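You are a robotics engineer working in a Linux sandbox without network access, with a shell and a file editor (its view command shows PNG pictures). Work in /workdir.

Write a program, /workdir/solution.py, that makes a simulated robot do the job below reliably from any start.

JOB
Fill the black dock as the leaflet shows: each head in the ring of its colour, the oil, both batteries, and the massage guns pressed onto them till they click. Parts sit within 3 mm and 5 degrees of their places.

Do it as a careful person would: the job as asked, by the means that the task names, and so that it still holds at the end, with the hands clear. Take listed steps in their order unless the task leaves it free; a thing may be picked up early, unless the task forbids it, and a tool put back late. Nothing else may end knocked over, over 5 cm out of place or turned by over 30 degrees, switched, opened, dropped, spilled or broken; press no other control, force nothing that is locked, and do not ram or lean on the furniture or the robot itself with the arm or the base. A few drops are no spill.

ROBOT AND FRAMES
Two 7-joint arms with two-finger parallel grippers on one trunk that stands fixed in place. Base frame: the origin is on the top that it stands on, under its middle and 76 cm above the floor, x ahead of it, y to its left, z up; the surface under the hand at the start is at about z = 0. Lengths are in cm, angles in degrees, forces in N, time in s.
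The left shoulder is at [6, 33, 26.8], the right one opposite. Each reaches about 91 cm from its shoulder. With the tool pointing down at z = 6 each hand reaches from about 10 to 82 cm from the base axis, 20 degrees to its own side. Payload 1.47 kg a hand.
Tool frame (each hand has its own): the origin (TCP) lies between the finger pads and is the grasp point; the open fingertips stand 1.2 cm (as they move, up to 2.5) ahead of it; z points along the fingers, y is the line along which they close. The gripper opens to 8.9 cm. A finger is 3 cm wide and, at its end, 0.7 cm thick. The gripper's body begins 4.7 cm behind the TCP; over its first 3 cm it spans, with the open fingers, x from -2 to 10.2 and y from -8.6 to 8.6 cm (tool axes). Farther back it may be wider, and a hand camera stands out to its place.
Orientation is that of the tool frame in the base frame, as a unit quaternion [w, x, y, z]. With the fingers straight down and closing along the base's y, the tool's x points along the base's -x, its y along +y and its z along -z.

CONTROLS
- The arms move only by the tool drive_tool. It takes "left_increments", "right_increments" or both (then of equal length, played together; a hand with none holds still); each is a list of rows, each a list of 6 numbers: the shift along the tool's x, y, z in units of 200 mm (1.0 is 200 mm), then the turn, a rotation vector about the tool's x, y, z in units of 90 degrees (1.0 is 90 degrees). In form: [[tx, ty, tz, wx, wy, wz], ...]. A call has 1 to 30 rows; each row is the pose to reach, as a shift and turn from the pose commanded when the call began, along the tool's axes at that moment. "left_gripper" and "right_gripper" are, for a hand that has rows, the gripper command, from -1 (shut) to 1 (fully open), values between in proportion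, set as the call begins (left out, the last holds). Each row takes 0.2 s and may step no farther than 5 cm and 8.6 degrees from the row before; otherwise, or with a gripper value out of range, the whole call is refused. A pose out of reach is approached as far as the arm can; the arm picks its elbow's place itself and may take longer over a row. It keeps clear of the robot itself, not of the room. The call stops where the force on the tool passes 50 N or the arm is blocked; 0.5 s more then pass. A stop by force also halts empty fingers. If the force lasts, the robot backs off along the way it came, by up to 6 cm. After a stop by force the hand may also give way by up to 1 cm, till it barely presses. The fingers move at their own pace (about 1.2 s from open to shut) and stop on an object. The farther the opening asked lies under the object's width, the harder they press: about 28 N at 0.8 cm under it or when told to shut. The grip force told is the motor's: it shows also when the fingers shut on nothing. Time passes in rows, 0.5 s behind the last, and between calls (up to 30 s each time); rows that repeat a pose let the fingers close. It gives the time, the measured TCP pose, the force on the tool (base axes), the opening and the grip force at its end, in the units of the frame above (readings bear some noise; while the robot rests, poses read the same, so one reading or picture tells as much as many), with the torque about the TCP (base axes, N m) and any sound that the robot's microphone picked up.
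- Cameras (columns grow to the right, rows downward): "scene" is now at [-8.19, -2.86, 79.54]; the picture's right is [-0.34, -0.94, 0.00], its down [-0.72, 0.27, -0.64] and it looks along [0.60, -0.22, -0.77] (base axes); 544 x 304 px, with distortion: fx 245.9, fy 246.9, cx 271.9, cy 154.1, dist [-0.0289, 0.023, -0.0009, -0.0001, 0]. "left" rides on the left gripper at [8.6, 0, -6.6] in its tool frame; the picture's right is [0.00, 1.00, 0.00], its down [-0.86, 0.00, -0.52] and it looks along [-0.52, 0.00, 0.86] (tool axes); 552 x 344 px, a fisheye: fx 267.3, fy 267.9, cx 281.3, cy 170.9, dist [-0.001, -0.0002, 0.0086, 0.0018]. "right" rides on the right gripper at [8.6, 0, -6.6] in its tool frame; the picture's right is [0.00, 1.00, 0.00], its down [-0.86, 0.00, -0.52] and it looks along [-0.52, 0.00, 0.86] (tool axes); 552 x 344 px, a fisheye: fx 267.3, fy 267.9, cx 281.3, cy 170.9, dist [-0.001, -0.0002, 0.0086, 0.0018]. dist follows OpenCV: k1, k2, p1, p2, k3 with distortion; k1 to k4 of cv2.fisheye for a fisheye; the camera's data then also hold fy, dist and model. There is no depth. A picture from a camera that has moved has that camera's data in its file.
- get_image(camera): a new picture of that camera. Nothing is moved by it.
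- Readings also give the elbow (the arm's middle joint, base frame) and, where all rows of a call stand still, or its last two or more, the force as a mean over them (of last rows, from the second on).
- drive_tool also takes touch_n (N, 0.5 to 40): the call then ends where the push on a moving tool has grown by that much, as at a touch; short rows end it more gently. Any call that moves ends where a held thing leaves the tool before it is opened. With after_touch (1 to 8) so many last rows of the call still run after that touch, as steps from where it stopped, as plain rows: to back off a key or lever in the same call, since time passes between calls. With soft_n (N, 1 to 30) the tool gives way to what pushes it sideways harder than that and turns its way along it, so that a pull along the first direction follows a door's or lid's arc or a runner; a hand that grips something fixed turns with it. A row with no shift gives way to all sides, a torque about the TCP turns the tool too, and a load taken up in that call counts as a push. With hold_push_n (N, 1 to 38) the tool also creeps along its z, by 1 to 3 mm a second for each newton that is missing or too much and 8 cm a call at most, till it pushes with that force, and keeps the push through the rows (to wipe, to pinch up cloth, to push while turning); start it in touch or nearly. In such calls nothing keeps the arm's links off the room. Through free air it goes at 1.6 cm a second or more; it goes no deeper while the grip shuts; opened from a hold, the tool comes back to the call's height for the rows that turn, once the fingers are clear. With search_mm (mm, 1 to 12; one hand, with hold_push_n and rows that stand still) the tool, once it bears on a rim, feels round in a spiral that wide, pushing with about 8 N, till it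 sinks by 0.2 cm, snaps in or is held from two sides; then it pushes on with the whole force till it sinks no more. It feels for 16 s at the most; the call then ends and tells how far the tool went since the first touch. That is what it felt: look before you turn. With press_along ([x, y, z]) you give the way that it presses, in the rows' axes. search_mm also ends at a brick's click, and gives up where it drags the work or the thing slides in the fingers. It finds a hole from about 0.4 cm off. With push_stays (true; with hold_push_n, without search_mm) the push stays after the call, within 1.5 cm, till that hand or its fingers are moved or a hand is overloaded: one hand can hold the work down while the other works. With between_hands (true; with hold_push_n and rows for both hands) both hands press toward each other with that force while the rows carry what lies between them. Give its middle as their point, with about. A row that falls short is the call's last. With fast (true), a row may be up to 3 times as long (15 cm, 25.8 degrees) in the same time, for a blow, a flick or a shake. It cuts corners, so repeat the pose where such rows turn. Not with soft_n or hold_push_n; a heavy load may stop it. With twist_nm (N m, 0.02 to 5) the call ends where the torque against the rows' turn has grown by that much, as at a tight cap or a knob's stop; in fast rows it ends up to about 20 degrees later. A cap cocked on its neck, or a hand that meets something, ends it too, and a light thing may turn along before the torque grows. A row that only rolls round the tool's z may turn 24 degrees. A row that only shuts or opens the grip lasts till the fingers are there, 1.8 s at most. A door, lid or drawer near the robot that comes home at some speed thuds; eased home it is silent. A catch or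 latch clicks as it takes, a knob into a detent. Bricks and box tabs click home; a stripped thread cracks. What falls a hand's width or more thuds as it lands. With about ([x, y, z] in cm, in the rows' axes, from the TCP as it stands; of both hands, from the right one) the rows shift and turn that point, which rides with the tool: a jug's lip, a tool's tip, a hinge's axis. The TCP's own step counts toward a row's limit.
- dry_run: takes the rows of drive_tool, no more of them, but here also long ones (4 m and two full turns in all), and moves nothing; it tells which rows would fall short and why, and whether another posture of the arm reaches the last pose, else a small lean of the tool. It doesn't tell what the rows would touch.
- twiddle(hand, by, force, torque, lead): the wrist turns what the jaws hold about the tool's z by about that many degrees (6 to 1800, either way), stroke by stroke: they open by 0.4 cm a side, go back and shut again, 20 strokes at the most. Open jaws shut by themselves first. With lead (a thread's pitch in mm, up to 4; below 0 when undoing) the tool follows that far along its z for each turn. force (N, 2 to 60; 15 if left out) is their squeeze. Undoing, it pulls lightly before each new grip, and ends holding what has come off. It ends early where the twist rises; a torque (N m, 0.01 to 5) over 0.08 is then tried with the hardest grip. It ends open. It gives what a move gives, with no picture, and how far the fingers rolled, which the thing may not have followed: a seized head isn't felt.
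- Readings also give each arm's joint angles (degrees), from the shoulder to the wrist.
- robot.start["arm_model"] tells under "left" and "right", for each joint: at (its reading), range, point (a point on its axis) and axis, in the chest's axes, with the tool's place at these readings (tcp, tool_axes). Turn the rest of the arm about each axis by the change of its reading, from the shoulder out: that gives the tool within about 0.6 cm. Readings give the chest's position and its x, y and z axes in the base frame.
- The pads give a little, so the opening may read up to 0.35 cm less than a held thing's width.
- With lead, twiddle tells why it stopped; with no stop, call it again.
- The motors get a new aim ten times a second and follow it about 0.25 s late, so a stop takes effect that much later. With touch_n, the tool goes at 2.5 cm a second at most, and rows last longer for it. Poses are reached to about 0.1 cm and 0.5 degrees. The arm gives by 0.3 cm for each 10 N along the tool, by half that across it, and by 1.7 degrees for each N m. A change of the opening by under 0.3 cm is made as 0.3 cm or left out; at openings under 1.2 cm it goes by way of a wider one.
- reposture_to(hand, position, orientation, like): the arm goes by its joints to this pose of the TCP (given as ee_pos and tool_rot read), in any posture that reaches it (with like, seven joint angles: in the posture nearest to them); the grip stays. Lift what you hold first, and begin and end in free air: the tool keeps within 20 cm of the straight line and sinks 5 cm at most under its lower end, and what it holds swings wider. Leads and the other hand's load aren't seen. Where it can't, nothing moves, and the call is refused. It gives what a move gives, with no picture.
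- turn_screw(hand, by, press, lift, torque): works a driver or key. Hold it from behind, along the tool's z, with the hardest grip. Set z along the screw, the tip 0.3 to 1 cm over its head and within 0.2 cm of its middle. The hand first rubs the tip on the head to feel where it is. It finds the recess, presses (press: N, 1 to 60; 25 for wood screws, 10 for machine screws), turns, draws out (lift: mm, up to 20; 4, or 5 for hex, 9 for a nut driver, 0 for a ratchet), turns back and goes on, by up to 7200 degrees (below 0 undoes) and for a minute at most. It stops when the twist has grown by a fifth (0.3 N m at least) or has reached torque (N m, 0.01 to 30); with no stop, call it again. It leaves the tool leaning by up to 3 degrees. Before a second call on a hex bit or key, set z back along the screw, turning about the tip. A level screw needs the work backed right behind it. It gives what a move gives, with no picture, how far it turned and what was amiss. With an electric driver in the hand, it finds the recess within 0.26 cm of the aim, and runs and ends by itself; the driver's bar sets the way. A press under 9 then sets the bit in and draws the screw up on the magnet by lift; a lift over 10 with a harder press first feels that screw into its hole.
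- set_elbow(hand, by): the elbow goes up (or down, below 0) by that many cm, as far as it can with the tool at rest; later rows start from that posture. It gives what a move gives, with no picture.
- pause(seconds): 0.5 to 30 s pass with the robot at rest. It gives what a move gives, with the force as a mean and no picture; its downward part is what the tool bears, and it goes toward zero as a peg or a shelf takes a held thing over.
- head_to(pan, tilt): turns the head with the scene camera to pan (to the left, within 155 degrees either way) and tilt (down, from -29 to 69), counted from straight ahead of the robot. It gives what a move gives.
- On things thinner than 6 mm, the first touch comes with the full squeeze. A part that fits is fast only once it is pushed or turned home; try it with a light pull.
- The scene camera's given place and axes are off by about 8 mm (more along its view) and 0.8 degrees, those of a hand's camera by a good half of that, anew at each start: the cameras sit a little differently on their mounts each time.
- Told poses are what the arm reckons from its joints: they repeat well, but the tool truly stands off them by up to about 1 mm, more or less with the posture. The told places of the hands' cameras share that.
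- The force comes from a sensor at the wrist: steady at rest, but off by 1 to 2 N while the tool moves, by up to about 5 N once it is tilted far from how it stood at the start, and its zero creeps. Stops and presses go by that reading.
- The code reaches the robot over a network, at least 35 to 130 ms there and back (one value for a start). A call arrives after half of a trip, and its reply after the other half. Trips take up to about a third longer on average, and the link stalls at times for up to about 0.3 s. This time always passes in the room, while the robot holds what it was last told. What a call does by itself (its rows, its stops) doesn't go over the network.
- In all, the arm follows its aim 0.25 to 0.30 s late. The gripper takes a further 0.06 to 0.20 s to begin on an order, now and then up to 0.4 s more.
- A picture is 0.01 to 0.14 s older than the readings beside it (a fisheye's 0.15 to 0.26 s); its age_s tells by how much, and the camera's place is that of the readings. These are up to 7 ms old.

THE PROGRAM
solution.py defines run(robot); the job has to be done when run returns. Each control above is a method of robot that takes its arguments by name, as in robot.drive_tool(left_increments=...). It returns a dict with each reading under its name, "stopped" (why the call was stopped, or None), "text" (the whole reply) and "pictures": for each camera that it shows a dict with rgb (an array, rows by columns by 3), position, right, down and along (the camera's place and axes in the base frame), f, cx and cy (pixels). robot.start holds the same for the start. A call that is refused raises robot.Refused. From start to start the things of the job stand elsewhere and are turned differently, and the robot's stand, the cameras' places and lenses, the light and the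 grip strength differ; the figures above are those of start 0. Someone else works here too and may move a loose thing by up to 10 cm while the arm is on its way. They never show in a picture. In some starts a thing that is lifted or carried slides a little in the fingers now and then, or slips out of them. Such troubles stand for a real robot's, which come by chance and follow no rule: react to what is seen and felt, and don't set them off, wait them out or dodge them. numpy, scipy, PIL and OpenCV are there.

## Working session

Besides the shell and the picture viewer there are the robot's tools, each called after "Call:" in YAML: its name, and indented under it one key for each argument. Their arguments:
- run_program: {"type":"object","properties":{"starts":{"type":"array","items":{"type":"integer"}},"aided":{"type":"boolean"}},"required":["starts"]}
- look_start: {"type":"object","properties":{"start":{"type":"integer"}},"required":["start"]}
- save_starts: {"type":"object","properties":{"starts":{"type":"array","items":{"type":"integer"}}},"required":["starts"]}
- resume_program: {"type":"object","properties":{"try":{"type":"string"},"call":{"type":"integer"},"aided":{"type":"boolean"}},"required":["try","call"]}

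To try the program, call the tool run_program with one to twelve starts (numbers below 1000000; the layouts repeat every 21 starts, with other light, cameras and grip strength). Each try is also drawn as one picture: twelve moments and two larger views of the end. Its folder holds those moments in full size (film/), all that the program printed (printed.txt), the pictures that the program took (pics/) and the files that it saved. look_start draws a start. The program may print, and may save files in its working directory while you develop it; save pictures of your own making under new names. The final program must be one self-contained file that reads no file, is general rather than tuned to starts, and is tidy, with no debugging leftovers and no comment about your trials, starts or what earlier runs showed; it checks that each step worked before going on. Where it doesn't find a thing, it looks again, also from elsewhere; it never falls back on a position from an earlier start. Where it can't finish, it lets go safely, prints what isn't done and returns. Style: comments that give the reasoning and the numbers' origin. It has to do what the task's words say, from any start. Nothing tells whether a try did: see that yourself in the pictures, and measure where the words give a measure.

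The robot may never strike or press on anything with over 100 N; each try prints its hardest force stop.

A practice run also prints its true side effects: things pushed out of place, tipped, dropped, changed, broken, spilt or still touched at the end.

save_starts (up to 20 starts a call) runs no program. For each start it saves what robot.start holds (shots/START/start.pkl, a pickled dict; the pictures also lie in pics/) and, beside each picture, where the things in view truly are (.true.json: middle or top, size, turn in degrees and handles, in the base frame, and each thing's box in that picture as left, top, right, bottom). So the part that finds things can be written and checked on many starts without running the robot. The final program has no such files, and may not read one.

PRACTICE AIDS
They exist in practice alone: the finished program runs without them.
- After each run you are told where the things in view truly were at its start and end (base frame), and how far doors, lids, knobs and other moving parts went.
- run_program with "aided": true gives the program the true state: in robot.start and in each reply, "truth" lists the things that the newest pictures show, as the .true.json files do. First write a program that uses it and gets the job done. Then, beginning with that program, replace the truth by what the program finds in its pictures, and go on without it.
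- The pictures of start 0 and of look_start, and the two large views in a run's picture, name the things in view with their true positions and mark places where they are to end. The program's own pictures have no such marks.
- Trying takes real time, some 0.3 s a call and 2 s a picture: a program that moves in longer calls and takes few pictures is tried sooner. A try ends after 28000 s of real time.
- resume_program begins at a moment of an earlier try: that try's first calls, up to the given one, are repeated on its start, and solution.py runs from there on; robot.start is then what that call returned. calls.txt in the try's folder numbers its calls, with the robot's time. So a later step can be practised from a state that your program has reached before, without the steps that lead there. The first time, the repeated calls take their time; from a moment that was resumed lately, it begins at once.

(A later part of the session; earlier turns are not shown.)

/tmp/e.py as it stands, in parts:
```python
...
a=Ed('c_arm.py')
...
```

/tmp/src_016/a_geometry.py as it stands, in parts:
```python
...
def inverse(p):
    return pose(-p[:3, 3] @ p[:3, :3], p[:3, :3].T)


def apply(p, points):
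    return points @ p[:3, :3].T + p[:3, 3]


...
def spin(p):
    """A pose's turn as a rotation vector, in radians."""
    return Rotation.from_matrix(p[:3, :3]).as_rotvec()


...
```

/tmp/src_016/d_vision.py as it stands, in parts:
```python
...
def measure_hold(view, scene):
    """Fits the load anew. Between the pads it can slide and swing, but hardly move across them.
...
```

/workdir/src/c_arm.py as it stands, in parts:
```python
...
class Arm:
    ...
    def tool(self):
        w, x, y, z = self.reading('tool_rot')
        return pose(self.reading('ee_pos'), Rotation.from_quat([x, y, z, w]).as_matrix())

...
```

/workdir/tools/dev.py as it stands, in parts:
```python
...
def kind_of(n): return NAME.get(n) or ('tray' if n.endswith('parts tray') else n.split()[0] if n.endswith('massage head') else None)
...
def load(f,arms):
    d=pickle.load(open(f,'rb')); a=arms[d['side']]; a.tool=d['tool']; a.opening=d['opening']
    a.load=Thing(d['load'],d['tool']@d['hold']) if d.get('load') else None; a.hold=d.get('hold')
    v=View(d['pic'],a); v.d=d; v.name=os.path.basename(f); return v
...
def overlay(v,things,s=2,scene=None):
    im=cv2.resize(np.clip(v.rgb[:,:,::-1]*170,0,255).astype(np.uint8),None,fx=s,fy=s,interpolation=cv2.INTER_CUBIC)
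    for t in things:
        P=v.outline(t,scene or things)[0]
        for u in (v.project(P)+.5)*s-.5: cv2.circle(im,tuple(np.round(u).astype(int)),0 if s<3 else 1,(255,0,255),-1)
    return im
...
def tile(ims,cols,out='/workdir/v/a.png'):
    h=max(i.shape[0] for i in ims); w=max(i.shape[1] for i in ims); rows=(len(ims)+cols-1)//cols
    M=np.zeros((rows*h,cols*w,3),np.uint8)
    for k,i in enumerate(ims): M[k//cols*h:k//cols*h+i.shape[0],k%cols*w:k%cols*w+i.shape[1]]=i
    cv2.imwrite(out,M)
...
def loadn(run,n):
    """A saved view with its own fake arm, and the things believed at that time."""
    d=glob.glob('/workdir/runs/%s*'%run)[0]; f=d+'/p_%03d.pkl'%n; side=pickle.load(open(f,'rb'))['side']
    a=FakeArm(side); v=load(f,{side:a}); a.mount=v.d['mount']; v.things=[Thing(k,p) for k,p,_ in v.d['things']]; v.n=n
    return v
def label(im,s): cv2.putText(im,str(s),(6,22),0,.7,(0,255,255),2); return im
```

```bash
cd /workdir; cat src/g_job.py; cat tools/wrap.py
```

```text
# ---------------------------------------------------------------------------------------------
# The job. Each step is chosen afresh from what is known to be where, so that after any upset
# (a thing moved, a part slipped) the robot only has to look again and carry on.
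# ---------------------------------------------------------------------------------------------

CAMERA = np.array([8.6, 0, -6.6])   # a hand's camera in the tool frame
CAMERA_PITCH = 31.1                 # it looks this far inward from the fingers' direction
OVER_ALL_PARTS = 19                 # a gun in the dock reaches up to 17.4 cm
# Views from high up, as target and pitch: they need no knowledge of what stands on the table.
OVERVIEWS = {'dock': [((56, -25, 0), 5), ((56, -5, 0), 0), ((54, -45, 0), 5)],
             'leaflet': [((32, -12, 5), 40), ((34, -25, 5), 32), ((36, 0, 5), 30)]}
# Three close views cover some 36 cm of the table; these spots cover it all, the middle first.
SEARCH_SPOTS = [(60, -50, 3), (60, 4, 3), (58, -23, 3), (58, -76, 3), (58, 30, 3),
                (40, -48, 3), (40, 16, 3), (42, -16, 3), (36, -76, 3)]
PATIENCE = 30                       # steps spent on one place before it is given up
TOUCH = 4                           # N; twice the error of the force's reading in motion
HARDEST_PRESS = 45                  # N; no push fit needs more, and the arm stops at 50


def viewpoint(target, distance, bearing, pitch, yaw):
    """The tool pose whose camera looks at a target from that bearing, so far off straight down."""
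    return (pose(target) @ turn(Z, bearing) @ turn(Y, pitch) @ pose(Z * distance)
            @ turn(Z, yaw - bearing) @ turn(Y, CAMERA_PITCH) @ DOWN @ pose(-CAMERA))


class Job:
    def __init__(self, robot):
        readings = dict(robot.start)
        self.right, self.left = Arm(robot, 'right', readings), Arm(robot, 'left', readings)
        self.arm = self.right               # the one at work; the other waits at its home
        self.upsets = (Setback, robot.Refused)
        self.world = World()
        self.views = []                     # all that were taken in searching
        self.missing = []                   # what a whole search has not turned up
        self.clicked = set()                # the places whose guns were heard to click
        self.steps = collections.Counter()  # spent on each place
        self.misses = 0                     # how often the load has failed to go down
        self.was_lying = False              # whether the load lay when it was taken
        self.failed = []                    # tool poses at which taking has gone wrong
        self.upset_before = False
        self.inspected = False

    # Getting about

    def other(self, arm):
        return self.left if arm is self.right else self.right

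    def use(self, arm):
        if arm is not self.arm:
            self.go_home()
            self.arm = arm
        if not arm.calibrated:
            self.calibrate()

    def rooms(self, arm, part=None):
        points, things = np.vstack([self.world.clutter, self.other(arm).bulk_at_home]), self.world.things
        return Rooms(Room(things, points), Room([thing for thing in things if thing is not part], points))

    def go_to_any(self, goals, lowest=0):
        """Goes to the first of the goals at which hand and load are clear and over that height."""
        arm, room = self.arm, self.rooms(self.arm).whole
        arm.raise_elbow()
        load = apply(arm.hold, arm.load.shape.skin[0]) if arm.load else np.zeros((0, 3))
        for goal in itertools.compress(goals, np.isfinite(arm.strain(goals))):
            points = apply(goal, np.vstack([gripper_points(arm.opening), load]))
            if points[:, 2].min() > lowest and room.clearance(points) > 1.5:
                route = arm.route([goal], room, arm.opening, load)
                if route:
                    arm.go(route[0])
                    return True
        return False

    def go_home(self):
        with contextlib.suppress(*self.upsets):
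            self.go_to_any([self.arm.home])
        self.arm.unfold()

    def recover(self):
        """Backs away from whatever the hand is at, and notes whether it still has its load."""
        arm = self.arm
        arm.call('pause', seconds=1.5)      # emptied fingers take that long to shut
        if arm.load and arm.opening < arm.width - 1:
            arm.load.pose, arm.load = arm.tool @ arm.hold, None
        if arm.tool[2, 3] < OVER_ALL_PARTS + LIFT:
            away = Z * LIFT if arm.load else -arm.tool[:3, 2] * STANDOFF
            arm.drive(glide(arm.tool, shifted(arm.tool, away)))
        if not arm.load:
            arm.set_fingers(FULL_OPENING)
        if self.upset_before:               # the arm may have got into a bad posture
            self.go_home()

    # Looking

    def look(self):
        """A picture, once the arm has come to rest. Measures how a load sits in the fingers."""
        arm = self.arm
        arm.call('pause', seconds=0.5)
        view = View(arm.call('get_image', camera=arm.side)['pictures'][arm.side], arm)
        if arm.load:
            if arm.opening < arm.width - 1:
                raise Setback(f'the {arm.load.kind} has slipped out')
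            measure_hold(view, self.world.things)
        return view

    def views_of(self, target):
        """Pictures of a spot from both sides and from above; later ones from other directions."""
        outward = heading(target - SHOULDERS[self.arm.side])
        twist = (0, 20, -20)[len(self.views) // 20 % 3]
        views = []
        for side, pitch in ((-80, 27), (0, 8), (80, 27)):
            # Turning the hand along calibrates best. Far out it must point outward instead, and
            # farther still it must keep to the near side.
            if self.go_to_any([viewpoint(target, distance, outward + twist + side * round_by, pitch,
                                         outward + 180 + side * along)
                               for round_by, along in ((1, 1), (1, 0.5), (1, 0), (1.6, 0))
                               for distance in (28, 31, 35, 40)], OVER_ALL_PARTS):
                views.append(self.look())
        self.views += views
        return views

    def glance(self, target):
        """Checks by one picture that all is as believed round a target. Tells whether it is."""
        known = len(self.world.things)
        self.world.check([self.look()], target)
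        return len(self.world.things) == known

    def get_bearings(self):
        """Finds the dock, and the leaflet that the arms have to keep clear of."""
        world = self.world
        for thing in (world.dock, world.leaflet):
            for target, pitch in OVERVIEWS[thing.kind]:
                if thing in world.lost and self.go_to_any([viewpoint(target, 44, 0, pitch, 180)]):
                    self.views.append(self.look())
                    world.search(self.views[-1:], target, [thing])
        if world.dock in world.lost:
            raise Setback('the dock is not to be seen')

    def calibrate(self):
        """Finds from views of the dock how the camera truly sits on the hand."""
        arm, world, dock = self.arm, self.world, self.world.dock
        if dock in world.lost:
            self.get_bearings()
        # The first camera has to place the dock as well; the second finds it placed.
        leeway = 2 if arm is self.right else 0.05
        views = self.views_of(dock.centre)
        calibrate_roughly(arm, views, dock, leeway)
        fit([Belief(dock, (leeway, leeway, 1e-3), (1e-3, 1e-3, 7 * leeway))], views, world.things,
            (6, 4, 3, 2), arm)
        scores = [judge(dock, [view], world.things)[0] for view in views]
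        arm.calibrated = min(scores, default=0) > LIKELY
        if not arm.calibrated:
            arm.mount = np.eye(4)
            world.lose(dock)
            self.go_home()
            self.arm = self.right
            raise Setback('the views of the dock disagree')

    @property
    def lost(self):
        return [thing for thing in self.world.lost if thing not in (self.arm.load, self.world.leaflet)]

    def survey(self):
        """Seeks what is lost: where it was last seen or may have been glimpsed, then all over."""
        world, visited = self.world, []
        spots = [thing.centre for thing in self.lost] + SEARCH_SPOTS
        while spots and self.lost:
            spot = np.array([*(world.hunches or spots).pop(0)[:2], 3])
            if on_table(spot[None])[0] and all(np.linalg.norm(spot - seen) > 8 for seen in visited):
                visited.append(spot)
                if not self.arm.load:
                    self.use(self.left if spot[1] > 25 else self.right)
                views = self.views_of(spot)
                if views:
                    world.check(views, spot)
                    world.search(views, spot, self.lost)
        self.missing, world.hunches = self.lost, []
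        if not len(world.cluttered):
            world.map_clutter(self.views)

    def inspect(self):
        """Measures all parts in the dock. Those that sit wrong are taken up again."""
        self.use(self.right)
        self.world.check(self.views_of(self.world.dock.centre), self.world.dock.centre)
        self.inspected = True

    # Handling

    @property
    def undone(self):
        return [index for index, (kind, _) in enumerate(PLACES)
                if not self.world.occupant(index) or (kind == 'gun' and index not in self.clicked)]

    @property
    def open_places(self):
        """Those still to be worked on. A gun needs its battery, which comes two places earlier."""
        undone = self.undone
        return [index for index in undone if self.steps[index] < PATIENCE
                and not (PLACES[index][0] == 'gun' and index - 2 in undone)]

    @property
    def task(self):
        return next(iter(self.open_places), None)

    def goals(self, arm, part, how, room):
        if how == 'dock':
            poses = [goal for index in self.open_places
                     if PLACES[index][0] == part.kind and not self.world.occupant(index)
                     for goal in turns_of(self.world.place(index), part.shape.period)]
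            return Goals(poses, [0] * len(poses), DOCK_LEANS['lying' if self.was_lying else 'standing'])
        if how == 'stand':
            rests = [np.eye(4)]
        elif how == 'lay':
            rests = [rest @ turn(Z, roll) for rest in part.shape.rests if abs(rest[2, 2]) < 0.5
                     for roll in range(0, 360, part.shape.period or 45)]
        else:
            rests = [pose(axes=(DOWN @ arm.hold)[:3, :3])]
        return free_spots(part, rests, self.world.dock, room)

    def ways(self, part):
        """What might be done with a part, the best first.

        A part that cannot go straight to its place is stood on the table to be gripped anew. So
        is one that has missed it twice: it may have rolled between the pads, which does not show.
        If it cannot even be stood up, it is laid down the way in which that is easiest next time.
        """
        wanted = self.task is not None and PLACES[self.task][0] == part.kind and self.misses < 2
        return ['dock'] * wanted + ['stand'] + ['lay'] * self.was_lying

    def fetch(self, kind):
        """Takes a part of that kind or, if none can be got at, the neighbour that hems it in."""
        loose, self.misses = self.world.loose_parts, 0
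        # Of two like parts a lying one goes first, while it still has the choice of places.
        parts = sorted((part for part in loose if part.kind == kind),
                       key=lambda part: abs(part.centre[1] - SHOULDERS['right'][1]) - 10 * part.tilt)
        gaps = {other: parts[0].distance(other.points).min() for other in loose if other is not parts[0]}
        for part in parts + sorted((other for other in gaps if gaps[other] < 8), key=gaps.get):
            self.was_lying = bool(part.tilt > 20)
            for how, arm in itertools.product(self.ways(part), (self.right, self.left)):
                room = self.rooms(arm, part)
                plan = way_to_take(arm, part, self.goals(arm, part, how, room), room, self.failed)
                if plan:
                    return self.take(*plan) if arm is self.arm else self.use(arm)
        self.failed = []
        self.world.lose(parts[0])
        raise Setback(f'no way to take the {kind}')

    def take(self, station, path):
        arm, part, world = self.arm, station.part, self.world
        arm.go(path, station.opening)
        if not self.glance(part.centre) or gap(part.pose, station.where)[0] > 0.35:
            return
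        station = Station(part, part.pose, station.hold, station.width, taking=True)
        world.lose(part)
        self.failed.append(station.tool)
        arm.move(station.empty_way[-1])
        if arm.feel(station.tool, 1.5 * TOUCH) > 0.4:
            raise Setback(f'the fingers met something short of the {part.kind}')
        arm.set_fingers(0)
        if abs(arm.opening - station.width) > 0.6:
            arm.set_fingers(station.opening)
            raise Setback(f'the fingers missed the {part.kind}')
        self.failed.pop()
        arm.load, arm.hold, arm.width = part, station.hold, arm.opening
        arm.go(glide(arm.tool, station.loaded_way[-1], step=0.5))
        self.look()

    def put(self):
        """Takes the load to the best goal that it can get to; at worst it is left as it hangs."""
        arm, part, world = self.arm, self.arm.load, self.world
        room = self.rooms(arm)
        for how in self.ways(part) + ['leave']:
            for station, path, _ in ways_to_put(arm, part, arm.hold, arm.width,
                                                self.goals(arm, part, how, room), room,
                                                (arm.tool, arm.joints)):
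                in_dock = inverse(world.dock.pose) @ station.where
                arm.go(path)
                if not self.glance(station.where[:3, 3]):
                    return
                where = world.dock.pose @ in_dock if how == 'dock' else station.where
                shift, turned = gap(where @ inverse(arm.hold), station.tool)
                if shift < 0.6 and turned < 5:      # otherwise the plan no longer holds
                    self.lower(Station(part, where, arm.hold, arm.width, taking=False), how == 'dock')
                return
        raise Setback(f'no way to put down the {part.kind}')

    def lower(self, station, docking):
        """Lowers the load till it bears, lets go and looks at it."""
        arm, part, world = self.arm, station.part, self.world
        arm.move(station.loaded_way[-1])
        # Slow rows keep the touch light. On a hole's rim a part stops 1.7 cm or more short.
        arm.feel(shifted(station.tool, -0.3 * Z), TOUCH, step=0.15)
        if docking and arm.tool[2, 3] - station.tool[2, 3] > 0.8:
            arm.feel_for_hole(1.5 * TOUCH)
            if arm.tool[2, 3] - station.tool[2, 3] > 0.8:
                self.misses += 1
                raise Setback(f'the {part.kind} did not go down')
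        arm.set_fingers(station.opening)
        arm.load, part.pose = None, station.where
        world.add(part, docking)
        self.inspected = False
        arm.move(arm.tool @ pose(-Z * STANDOFF))
        self.glance(part.centre)

    def press(self, index):
        """Presses a gun home with the shut fingertips; in a grip it would slide first."""
        arm, world = self.arm, self.world

        def over_gun(height, yaw):
            return world.place(index) @ pose(Z * (SHAPES['gun'].height + fingertip(0) + height)) @ turn(Z, yaw) @ DOWN

        arm.set_fingers(0)
        # At 0 and 180 degrees the fingertips' long side lies across the barrel.
        yaw = next((yaw for yaw in (0, 180, 30, 210, -30, 150) if self.go_to_any([over_gun(4, yaw)])), None)
        if yaw is None:
            self.use(self.other(arm))
            raise Setback('no way to press a gun')
        if not self.glance(world.occupant(index).centre):
            return
        arm.move(over_gun(4, yaw))
        unloaded = arm.reading('wrist_force')
        if abs(arm.feel(over_gun(-0.6, yaw), TOUCH, step=0.2) - 0.6) > 0.8:
            world.lose(world.occupant(index))
            raise Setback('a gun is not at its height')
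        line = arm.tool[:3, 3]
        for _ in range(20):
            force = arm.reading('wrist_force') - unloaded
            if index in self.clicked or force[2] > HARDEST_PRESS - 2:
                break
            # A step of 0.3 cm adds 4 to 10 N. Across the tool the arm gives 0.015 cm for each N;
            # it bends aside under the push, which would drag the dock if it were not undone.
            step = line - arm.tool[:3, 3] + 0.015 * force
            step[2] = -0.03 * min(10, HARDEST_PRESS - force[2])
            if arm.drive([shifted(arm.tool, step)] * 3).get('heard') == 'snap':
                self.clicked.add(index)
        arm.drive(glide(arm.tool, shifted(arm.tool, Z * 5), step=0.5))
        arm.set_fingers(FULL_OPENING)

    def step(self):
        """Does the next thing that needs doing. Tells whether there was any."""
        task, world = self.task, self.world
        self.steps[task] += 1
        self.arm.raise_elbow()
        if not self.arm.calibrated:
            self.calibrate()
        elif any(thing not in self.missing for thing in self.lost):
            self.survey()
        elif task is not None and world.dock in self.lost:
            self.steps[task] += PATIENCE // 3
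            self.missing = []
        elif self.arm.load:
            self.put()
        elif task is None:
            if self.inspected:
                return False
            self.inspect()
        elif world.occupant(task):
            self.press(task)
        elif any(part.kind == PLACES[task][0] for part in world.loose_parts):
            self.fetch(PLACES[task][0])
        else:
            self.steps[task] += PATIENCE // 3
            self.missing = []
        return True

    def work(self):
        self.left.unfold()
        self.right.unfold()
        while self.steps[None] < PATIENCE:
            try:
                if not self.step():
                    break
                self.upset_before = False
            except self.upsets as upset:
                print(f'Looking again: {upset}')
                self.recover()
                self.upset_before = True
        self.go_home()


def run(robot):
    job = Job(robot)
    job.work()
    undone = [PLACES[index][0] for index in job.undone]
    print('Not done: ' + ', '.join(undone) if undone else 'The dock is filled and both guns have clicked.')


# ======================= development only =======================
import sys, pickle, time, traceback
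np.set_printoptions(precision=2, suppress=True, linewidth=200)
NAME={'massage gun dock':'dock','massage oil bottle':'oil','gun battery':'battery','massage gun':'gun','massage gun dock leaflet':'leaflet'}
def kind_of(n): return NAME.get(n) or ('tray' if n.endswith('parts tray') else n.split()[0] if n.endswith('massage head') else None)
DEV=dict(n=0,calls=0,job=None,t0=time.time(),truth=[])
def log(*a):
    j=DEV['job']; print('[c%d t%.0f r%.0f]'%(DEV['calls'],j.arm.readings['time'] if j else 0,time.time()-DEV['t0']),*a)
def terr(t,p=None):
    p=t.pose if p is None else p
    c=[u for u in DEV['truth'] if kind_of(u['name'])==t.kind]
    if not c: return ''
    ce=apply(p,t.shape.centre); u=min(c,key=lambda u:np.linalg.norm(np.array(u['centre'])-ce))
    return 'err%s y%.0f t%.0f/%s'%((ce-u['centre']).round(2),wrap(heading(p[:3,0])-u['yaw'],t.shape.period or 1e-9),angle_between(p[:3,2],Z),u.get('tilt'))
_call=Arm.call
def call(self,control,**kw):
    DEV['calls']+=1; q0=self.joints; r=_call(self,control,**kw)
    if control=='get_image': DEV['pic']=r['pictures'][self.side]; DEV['truth']=r.get('truth') or []
    if control=='set_elbow': log('   elbow',q0.round(),self.joints.round())
    if kw.get('search_mm'): log('   SEARCH',r['text'][:420].replace('\n',' '))
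    if r.get('stopped') or r.get('heard'): log('  ',control,'STOP',r.get('stopped'),'HEARD',r.get('heard'),'F',self.reading('wrist_force'),'w',self.opening,self.tool[:3,3])
    return r
Arm.call=call
_View=View.__init__
def vinit(self,picture,arm):
    _View(self,picture,arm); DEV['n']+=1; self.n=DEV['n']; w=DEV['job'].world
    pickle.dump(dict(pic=picture,truth=DEV['truth'],side=arm.side,tool=arm.tool,opening=arm.opening,joints=arm.joints,mount=arm.mount,load=arm.load.kind if arm.load else None,hold=arm.hold,
        things=[(t.kind,t.pose,t in w.dock.riders) for t in w.things],cluttered=w.cluttered,calls=DEV['calls']),open('p_%03d.pkl'%self.n,'wb'))
View.__init__=vinit
_judge=judge
def judge(thing,views,scene):
    s=_judge(thing,views,scene); f=sys._getframe(1).f_code.co_name
    if f=='check': DEV['chk'].append((thing,s,thing.pose))
    elif f!='trials': DEV.setdefault('j',[]).append('%.2f'%s[0])
    else: thing.best=max(getattr(thing,'best',0),s[0])
    return s
_check=World.check
def check(self,views,target):
    DEV['chk']=[]; before={t:t.pose for t in self.things}; _check(self,views,target)
    log(' check',[v.n for v in views],' | '.join('%s%s %.2f/%d d%.2f a%.1f %s'%('LOST ' if t not in self.things else '',t.kind,*s,np.linalg.norm(apply(p,t.shape.centre)-apply(before[t],t.shape.centre)),gap(p,before[t])[1],terr(t,p) if np.linalg.norm((t.centre-target)[:2])<1 or t.kind=='dock' or t not in self.things or len(views)>1 else '') for t,s,p in DEV['chk'] if s[1]))
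World.check=check
_search=World.search
def search(self,views,target,things):
    before=list(self.things)
    for t in things: t.best=0
    _search(self,views,target,things)
    log(' search',[v.n for v in views],np.round(target),'not:',' '.join('%s %.2f'%(t.kind,t.best) for t in things if t not in self.things),'hunches',np.round(self.hunches).tolist())
    for t in self.things:
        if t not in before and t in things: print('      found %s %.2f'%(t.kind,t.best),t.centre,'yaw %.0f tilt %.0f'%(heading(t.pose[:3,0]),t.tilt),terr(t),'RIDER' if t in self.dock.riders else '')
World.search=search
_mh=measure_hold
def measure_hold(view,scene):
    h=view.arm.hold; DEV['j']=[]; _mh(view,scene); a=view.arm; c=a.load.shape.centre
    log(' hold',view.n,a.load.kind,DEV['j'],'d',apply(a.hold,c)-apply(h,c),'rot',np.degrees(spin(a.hold@inverse(h))).round(1),'w%.2f'%a.opening,terr(a.load))
_feel=Arm.feel
def feel(self,goal,force,**kw):
    r=_feel(self,goal,force,**kw); log(' feel left %.2f'%r,'F',self.reading('wrist_force'),'off',self.tool[:3,3]-goal[:3,3]); return r
Arm.feel=feel
def desc(t): return '%s y%.0f l%.0f'%(t[:3,3].round(1),yaw_and_lean(t)[0],lean_of(t))
def traced(name):
    f=getattr(Job,name)
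    def g(self,*a,**k):
        x=''
        if name in('take','lower'): x='%s %s c%.2f'%(a[0].part.kind,desc(a[0].tool),a[0].clearance(self.rooms(self.arm,a[0].part).others))+(' SPOT' if name=='lower' and not a[1] else '')+' q%s'%self.arm.joints.round()
        if name in('fetch','press'): x=a[0]
        DEV['j']=[]; log(name,self.arm.side[0],x); r=f(self,*a,**k)
        if name=='calibrate': log(' mount',self.arm.mount[:3,3],np.degrees(spin(self.arm.mount)),DEV['j'],terr(self.world.dock))
        return r
    setattr(Job,name,g)
for n_ in 'calibrate get_bearings survey inspect fetch take put lower press recover go_home'.split(): traced(n_)
_drive=Arm.drive
def drive(self,path,opening=None,**o):
    r=_drive(self,path,opening,**o)
    if sys._getframe(1).f_code.co_name=='press': log('   press F',self.reading('wrist_force'),self.tool[:3,3])
    return r
Arm.drive=drive
_init=Job.__init__
def init(self,robot): _init(self,robot); DEV['job']=self
Job.__init__=init
_run=run
def run(robot):
    out=sys.stdout; sys.stdout=open('log.txt','w',buffering=1); DEV.update(n=0,calls=0,t0=time.time())
    try: _run(robot)
    except Exception: traceback.print_exc(file=sys.stdout); traceback.print_exc(file=out)
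    log('end'); sys.stdout.close(); sys.stdout=out
    L=open('log.txt').read().splitlines(); print('\n'.join([l for l in L if l.startswith('Looking')][:8]+L[-2:]))
```

```bash
cd /workdir; cat tools/dev.py tools/sim.py tools/lg.sh; ls runs tools
```

```text
import pickle,sys,glob,time,os
for f in sorted(glob.glob('/workdir/src/[a-z]_*.py')): exec(compile(open(f).read(),f,'exec'))
np.set_printoptions(precision=2,suppress=True,linewidth=200)
NAME={'massage gun dock':'dock','massage oil bottle':'oil','gun battery':'battery','massage gun':'gun','massage gun dock leaflet':'leaflet'}
def kind_of(n): return NAME.get(n) or ('tray' if n.endswith('parts tray') else n.split()[0] if n.endswith('massage head') else None)
class FakeArm:
    def __init__(s,side): s.side=side; s.mount=np.eye(4); s.load=None
def load(f,arms):
    d=pickle.load(open(f,'rb')); a=arms[d['side']]; a.tool=d['tool']; a.opening=d['opening']
    a.load=Thing(d['load'],d['tool']@d['hold']) if d.get('load') else None; a.hold=d.get('hold')
    v=View(d['pic'],a); v.d=d; v.name=os.path.basename(f); return v
def true_things(views):
    T={}
    for v in views:
        for t in v.d['truth']:
            k=kind_of(t['name'])
            if k:
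                c=SHAPES[k].centre*[1,1,0]+[0,0,t['size'][2]/2]
                th=Thing(k,pose(t['centre'])@turn(Z,t['yaw'])@pose(-c)); th.t=t; T[k,tuple(t['centre'])]=th
    return list(T.values())
def overlay(v,things,s=2,scene=None):
    im=cv2.resize(np.clip(v.rgb[:,:,::-1]*170,0,255).astype(np.uint8),None,fx=s,fy=s,interpolation=cv2.INTER_CUBIC)
    for t in things:
        P=v.outline(t,scene or things)[0]
        for u in (v.project(P)+.5)*s-.5: cv2.circle(im,tuple(np.round(u).astype(int)),0 if s<3 else 1,(255,0,255),-1)
    return im
PAL=np.array([(255,0,255),(90,140,170),(0,0,0),(70,70,70),(160,160,160),(255,255,255),(0,0,255),(0,128,255),(0,255,255),(0,200,0),(180,180,0),(255,60,0),(200,0,140)],np.uint8)
def tile(ims,cols,out='/workdir/v/a.png'):
    h=max(i.shape[0] for i in ims); w=max(i.shape[1] for i in ims); rows=(len(ims)+cols-1)//cols
    M=np.zeros((rows*h,cols*w,3),np.uint8)
    for k,i in enumerate(ims): M[k//cols*h:k//cols*h+i.shape[0],k%cols*w:k%cols*w+i.shape[1]]=i
    cv2.imwrite(out,M)
def showm(a): return '%s %s'%(a.mount[:3,3],np.degrees(spin(a.mount)))
def crop(v,t,scene,s=5,n=330):
    im=overlay(v,[t],s,scene); c=((v.project(t.centre)+.5)*s).astype(int); im=cv2.copyMakeBorder(im,n,n,n,n,0)
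    c=np.clip(c,0,np.array(v.labels.shape[::-1])*s)
    return im[c[1]+n//2:c[1]+n//2+n,c[0]+n//2:c[0]+n//2+n]
def loadn(run,n):
    """A saved view with its own fake arm, and the things believed at that time."""
    d=glob.glob('/workdir/runs/%s*'%run)[0]; f=d+'/p_%03d.pkl'%n; side=pickle.load(open(f,'rb'))['side']
    a=FakeArm(side); v=load(f,{side:a}); a.mount=v.d['mount']; v.things=[Thing(k,p) for k,p,_ in v.d['things']]; v.n=n
    return v
def label(im,s): cv2.putText(im,str(s),(6,22),0,.7,(0,255,255),2); return im
exec(open('/workdir/tools/dev.py').read())
import json
def truth(s):
    seen={}
    for c in ['scene','right','left']:
        for t in json.load(open(f'/workdir/shots/{s}/pics/000_{c}.true.json'))['things']:
            k=kind_of(t['name'])
            if k: seen[k,tuple(t['centre'])]=t
    T=[]
    for (k,_),t in seen.items():
        sh=SHAPES[k]
        if t.get('tilt'):
            if s in(2,14,16): p=[u.pose for u in loadn('016_start%d'%s,16).things if u.kind=='gun' and u.tilt>20][0]
            else: p=pose(t['centre'])@turn(Z,t['yaw'])@turn(Y,t['tilt'])@turn(Z,180)@pose(-sh.centre)
        else: p=pose(t['centre'])@turn(Z,t['yaw'])@pose(-sh.centre*[1,1,0]-[0,0,t['size'][2]/2])
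        if k=='tray': p[2,3]=0
        if k=='leaflet': p=p@pose((0,-1.7,0))
        T.append(Thing(k,p))
    if s==16: T=loadn('016_start16',12).things
    if not any(t.kind=='leaflet' for t in T): T.append(Thing('leaflet',pose((26,-10,0))@turn(Z,90)))
    return T
CLUT=pickle.load(open('/workdir/runs/016_start14/p_016.pkl','rb'))['cluttered']
def ik(side,q,goal):
    lo,hi=JOINT_LOW.copy(),JOINT_HIGH.copy(); JOINT_LOW[:]=-999; JOINT_HIGH[:]=999
    r=follow(side,q,goal); JOINT_LOW[:]=lo; JOINT_HIGH[:]=hi; return r
class Robot:
    class Refused(Exception): pass
    def __init__(s):
        s.q={}; s.t={}; s.w={}; s.n=0
        for side in SHOULDERS: s.reposture_to(side); s.w[side]=8.9
        s.start=s.r()
    def r(s):
        d=dict(stopped=None,time=0); s.n+=1
        for k in s.q:
            x,y,z,w=Rotation.from_matrix(s.t[k][:3,:3]).as_quat()
            d.update({k+'_tool_rot':[w,x,y,z],k+'_ee_pos':s.t[k][:3,3],k+'_joint angles':s.q[k],k+'_width':s.w.get(k,0),k+'_wrist_force':[0,0,0]})
        return d
    def reposture_to(s,hand,**k):
        q=np.array(Arm.HOMES[hand][1],float); s.t[hand]=hand_pose(Arm.HOMES[hand][0],180); s.q[hand]=ik(hand,q,glide(link_poses(hand,q)[-1]@STRETCHED_TOOL,s.t[hand]))[-1]; return s.r()
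    def pause(s,**k): return s.r()
    def set_elbow(s,hand,by):
        el=lambda q:apply(link_poses(hand,q)[3],JOINT_POINTS[3])[2]
        for _ in range(30):
            best=s.q[hand]
            for d in(-3,3):
                q=ik(hand,s.q[hand]+np.eye(7)[2]*d,[s.t[hand]])
                if q and el(q[0])>el(best)+.03: best=q[0]
            if best is s.q[hand]: break
            s.q[hand]=best
        return s.r()
    def drive_tool(s,**k):
        side='left' if 'left_increments' in k else 'right'; rows=np.array(k[side+'_increments'])*([20]*3+[np.pi/2]*3)
        path=list(s.t[side]@nudge(rows))
        for a,b in zip([s.t[side]]+path,path):
            if gap(a,b)[0]>5 or gap(a,b)[1]>8.6: raise s.Refused('row too long %s'%(gap(a,b),))
        for p in path:
            q=ik(side,s.q[side],[p])
            if q: s.q[side],s.t[side]=q[0],p
        if side+'_gripper' in k: s.w[side]=max((k[side+'_gripper']+1)/2*8.9,s.between)
        return s.r()
    between=0
def desc(t): return '(%.0f,%.0f) y%.0f l%.0f%s'%(*t[:2,3],yaw_and_lean(t)[0],lean_of(t),'^' if t[2,0]>.1 else 'v' if t[2,0]<-.1 else '')
class SimJob(Job):
    def __init__(s,T):
        s.robot=Robot(); Job.__init__(s,s.robot); w=s.world; w.everything=list(T); w.things=list(T); w.cluttered=CLUT; s.trace=[]
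        w.dock=[t for t in T if t.kind=='dock'][0]; w.leaflet=[t for t in T if t.kind=='leaflet'][0]; s.right.calibrated=s.left.calibrated=True
    def look(s):
        if s.arm.load: s.arm.load.pose=s.arm.tool@s.arm.hold
    def glance(s,t): s.look(); return True
    def survey(s):
        for t in s.lost: s.world.add(t)
    def inspect(s): s.inspected=True
    def press(s,i): s.clicked.add(i)
    def take(s,st,path):
        s.robot.between=st.width; s.trace.append('%s %s %s c%.1f'%(st.part.kind,s.arm.side[0],desc(st.tool),st.clearance(s.rooms(s.arm,st.part).others))); Job.take(s,st,path)
    def lower(s,st,docking):
        s.trace[-1]+=' -> %s%s c%.1f q%s'%('DOCK' if docking else 'stand' if st.where[2,2]>.9 else 'lay',desc(st.tool),st.clearance(s.rooms(s.arm).others),s.arm.joints[[2,4,5]].round()); Job.lower(s,st,docking); s.robot.between=0
    def go(s,until=None,most=3):
        bad=0
        while s.task is not None and (until is None or s.task==until) and bad<most:
            try: s.step(); s.upset_before=False
            except s.upsets as u: s.trace.append('!! %s'%u); bad+=1; s.recover(); s.upset_before=True
if __name__=='__main__':
  for s in map(int,sys.argv[1:]):
    j=SimJob(truth(s)); t0=time.time(); j.go()
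    print('%d %.0fs undone %s'%(s,time.time()-t0,j.undone),*[t for t in j.trace if t[0]=='!' or 'DOCK' not in t or ' l (' in t or 'c0.' in t[:t.index('->')][-6:-2]+'' and float(t[:t.index('->')].split('c')[-1])<.6 or any(' l%d'%k in t for k in range(20,100))],sep='\n    ',flush=True)
sed -e 's/drive_tool STOP stopped in row \([0-9]*\).*HEARD/stop r\1/' -e 's/ t[0-9]* r[0-9]*\]/]/' "$1" | grep -v "stop r.* None" | grep -v "\] \(put\|fetch\|recover\) " | cut -c1-${2:-260}
runs:
002_start1
004_start0
005_start0
006_start2
007_start5
008_start0
009_start0
010_start0
011_start0
012_start0
013_start0
014_start20
014_start23
014_start26
014_start35
014_start39
014_start7
015_start8
016_start0
016_start14
016_start16
016_start2
016_start5
016_start9

tools:
base.py
build.sh
collect.py
dev.py
e1.py
e2.py
e3.py
ed.py
lay.py
lg.sh
meas.py
mont.py
pk.py
rect.py
shapefit.py
shapefit2.py
shapes0.py
sim.py
t1.py
t_fix.py
t_lab.py
t_plan.py
t_search.py
topview.py
vis0.py
wrap.py
```

```bash
cd /workdir; cat > tools/t_hold.py <<'EOF'
exec(open('/workdir/tools/dev.py').read())
import io
J=[]
_j=judge
def judge(*a):
    r=_j(*a); J.append(r[0]); return r
for run in sys.argv[1:]:
    d=glob.glob('/workdir/runs/%s'%run)[0]
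    prev=None
    for f in sorted(glob.glob(d+'/p_*.pkl')):
        D=pickle.load(open(f,'rb'))
        if not D['load']: prev=None; continue
        n=int(f[-7:-4])
        if n>70: break
        v=loadn(run,n); a=v.arm
        if prev is not None: a.hold=prev; a.load.pose=a.tool@a.hold; v.blockers[1].pose=a.load.pose
        h=a.hold; J.clear(); measure_hold(v,v.things); c=a.load.shape.centre; prev=a.hold
        tr=[u for u in D['truth'] if kind_of(u['name'])==a.load.kind]
        u=min(tr,key=lambda u:np.linalg.norm(np.array(u['centre'])-a.load.centre)) if tr else None
        rot=np.degrees(spin(a.hold@inverse(h)))
        err=(a.load.centre-u['centre']) if u else None
        flag=(np.linalg.norm(rot)>1.5) or (u and np.linalg.norm(err)>.2) or max(J)<.55
        if flag: print(run,n,a.load.kind,np.round(J,2),'d',apply(a.hold,c)-apply(h,c),'rot',rot.round(1),'err',err,'tilt %.0f'%a.load.tilt,u.get('tilt') if u else '')
EOF
export OMP_NUM_THREADS=1; python tools/t_hold.py 015_start8 016_start0 016_start2 016_start5 > /tmp/h1.txt & python tools/t_hold.py 016_start9 016_start14 016_start16 > /tmp/h2.txt; wait; cat /tmp/h1.txt /tmp/h2.txt
```

```text
015_start8 60 gun [0.82 0.81 0.81] d [-0.01 -0.05  0.03] rot [ 0.  0. -0.] err [-0.11  0.21 -0.01] tilt 1 1
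015_start8 61 gun [0.85 0.85 0.85] d [ 0.08 -0.01 -0.07] rot [-0.  0. -0.] err [-0.15  0.09  0.1 ] tilt 4 4
015_start8 67 gun [0.9 0.9 0.9] d [-0.09 -0.04  0.08] rot [-0.  0. -0.] err [-0.14  0.16 -0.01] tilt 3 3
015_start8 68 gun [0.9  0.9  0.76] d [0.   0.01 0.03] rot [ 0.  0. -0.] err [-0.12  0.19  0.01] tilt 3 3
016_start0 18 wedge [0.77 0.76 0.43] d [ 0.11 -0.07 -0.17] rot [ 0.  0. -0.] err [-0.01 -0.28  0.21] tilt 0 1
016_start0 34 flat [0.87 0.87 0.86] d [ 0.02  0.01 -0.01] rot [ 0.  0. -0.] err [ 0.01 -0.2   0.01] tilt 0 0
016_start0 45 battery [0.69 0.69 0.73] d [-0.14  0.05  0.12] rot [ 0. -0.  0.] err [-0.15  0.09 -0.18] tilt 0 1
016_start0 46 battery [0.76 0.76 0.76] d [ 0.24  0.02 -0.22] rot [ 0. -0. -0.] err [ 0.16 -0.09  0.1 ] tilt 0 1
016_start5 17 wedge [0.82 0.78 0.79] d [-0.33  0.05  0.64] rot [ 0. -0. -0.] err [ 0.33  0.08 -0.61] tilt 0 1
016_start5 21 fork [0.85 0.84 0.87] d [-0.06  0.1   0.13] rot [ 0. -0. -0.] err [ 0.15  0.13 -0.12] tilt 0 0
016_start5 59 gun [0.74 0.73 0.72] d [-0.12 -0.02  0.05] rot [0. 0. 0.] err [-0.17 -0.11 -0.03] tilt 0 1
016_start9 22 gun [0.78 0.77 0.75] d [-0.07  0.01  0.06] rot [ 0. -0.  0.] err [-0.23  0.1  -0.06] tilt 0 1
016_start9 29 bullet [0.66 0.64 0.71] d [-0.15  0.08  0.19] rot [ 0. -0. -0.] err [-0.15  0.11 -0.12] tilt 0 1
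016_start9 33 flat [0.72 0.48 0.74] d [-0.05  0.07 -0.  ] rot [ 0. -0. -0.] err [-0.22 -0.14  0.05] tilt 0 1
016_start9 34 flat [0.71 0.47 0.76] d [ 0.08  0.03 -0.03] rot [ 0. -0. -0.] err [-0.22 -0.1  -0.02] tilt 0 1
016_start9 49 battery [0.75 0.76 0.92] d [0.04 0.11 0.01] rot [ 0.2 -1.9  0.1] err [-0.17 -0.1  -0.01] tilt 2 0
016_start9 50 battery [0.97 0.97 0.74] d [ 0.05  0.   -0.06] rot [-0.  0.  0.] err [-0.13  0.12  0.1 ] tilt 0 2
016_start9 54 gun [0.72 0.5  0.6 ] d [-0.07  0.07  0.05] rot [ 0. -0.  0.] err [-0.17  0.18  0.06] tilt 0 0
016_start16 22 fork [0.88 0.08 0.91] d [-0.03 -0.01  0.05] rot [0. 0. 0.] err [-0.16 -0.15 -0.08] tilt 0 0
016_start16 41 bullet [0.93 0.93 0.91] d [ 0.05  0.06 -0.1 ] rot [-0.  0.  0.] err [-0.12 -0.17 -0.02] tilt 89 90
016_start16 62 bullet [1.   1.   0.73] d [ 0.09  0.07 -0.01] rot [ 0. -0.  0.] err [-0.47 -0.18  0.16] tilt 88 91
016_start16 63 bullet [0.98 0.98 0.59] d [-0.14  0.01 -0.03] rot [0. 0. 0.] err [-0.23  0.18  0.39] tilt 0 2
```

```bash
cd /workdir; export OMP_NUM_THREADS=1; cat > /tmp/t.py <<'EOF'
exec(open('/workdir/tools/dev.py').read())
ims=[]
for run,n in (('016_start5',17),('016_start0',17),('016_start0',18)):
    v=loadn(run,n); a=v.arm
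    ims.append(label(overlay(v,[a.load],3,v.things)[330:900,540:1140],'%s %d before'%(run,n)))
    measure_hold(v,v.things)
    ims.append(label(overlay(v,[a.load],3,v.things)[330:900,540:1140],'after'))
tile([ims[i] for i in (0,2,4,1,3,5)],3)
EOF
python /tmp/t.py; grep "hold.*wedge" runs/016*/log.txt | cut -c1-200
```

```text
runs/016_start0/log.txt:[c66 t174 r204]  hold 17 wedge ['0.78', '0.78', '0.87'] d [ 0.13  0.04 -0.03] rot [ 0. -0.  0.] w4.17 err[ 0.1  -0.07 -0.  ] y1 t0/1
runs/016_start0/log.txt:[c69 t181 r213]  hold 18 wedge ['0.77', '0.76', '0.43'] d [ 0.11 -0.06 -0.17] rot [ 0.  0. -0.] w4.17 err[-0.01 -0.32  0.28] y0 t0/1
runs/016_start14/log.txt:[c69 t174 r198]  hold 17 wedge ['0.81', '0.81', '0.53'] d [ 0.02  0.01 -0.07] rot [ 0. -0.  0.] w4.16 err[-0.01  0.02  0.  ] y0 t0/1
runs/016_start14/log.txt:[c72 t179 r203]  hold 18 wedge ['0.76', '0.76', '0.64'] d [ 0.07  0.01 -0.06] rot [ 0. -0. -0.] w4.16 err[ 0.08 -0.01  0.15] y1 t0/1
runs/016_start16/log.txt:[c68 t171 r195]  hold 17 wedge ['0.82', '0.82', '0.47'] d [-0.02  0.01 -0.03] rot [ 0. -0.  0.] w4.16 err[-0.03 -0.06  0.05] y0 t0/0
runs/016_start16/log.txt:[c71 t178 r202]  hold 18 wedge ['0.77', '0.77', '0.58'] d [ 0.01 -0.   -0.03] rot [-0. -0.  0.] w4.16 err[-0.08 -0.06  0.1 ] y-1 t0/1
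runs/016_start2/log.txt:[c71 t188 r215]  hold 17 wedge ['0.85', '0.65', '0.39'] d [ 0.05  0.07 -0.05] rot [ 0. -0. -0.] w4.16 err[-0.02  0.13  0.06] y-1 t0/0
runs/016_start2/log.txt:[c76 t202 r230]  hold 18 wedge ['0.79', '0.80', '0.51'] d [ 0.12 -0.08  0.23] rot [-0. -0.  0.] w4.20 err[0.13 0.08 0.12] y-0 t0/0
runs/016_start5/log.txt:[c77 t208 r223]  hold 17 wedge ['0.82', '0.79', '0.82'] d [-0.24  0.05  0.54] rot [ 0. -0. -0.] w4.16 err[ 0.24  0.07 -0.49] y0 t0/1
runs/016_start5/log.txt:[c83 t227 r243]  hold 18 wedge ['0.82', '0.82', '0.81'] d [ 0.34  0.03 -0.22] rot [ 0.  0. -0.] w4.21 err[-0.09  0.04  0.06] y0 t0/0
runs/016_start9/log.txt:[c73 t186 r207]  hold 17 wedge ['0.90', '0.90', '0.51'] d [ 0.12  0.05 -0.13] rot [ 0. -0. -0.] w4.15 err[-0.14  0.09  0.13] y1 t0/0
runs/016_start9/log.txt:[c77 t194 r216]  hold 18 wedge ['0.78', '0.76', '0.37'] d [0.05 0.07 0.22] rot [-0. -0.  0.] w4.20 err[-0.12 -0.16  0.2 ] y0 t0/0
```

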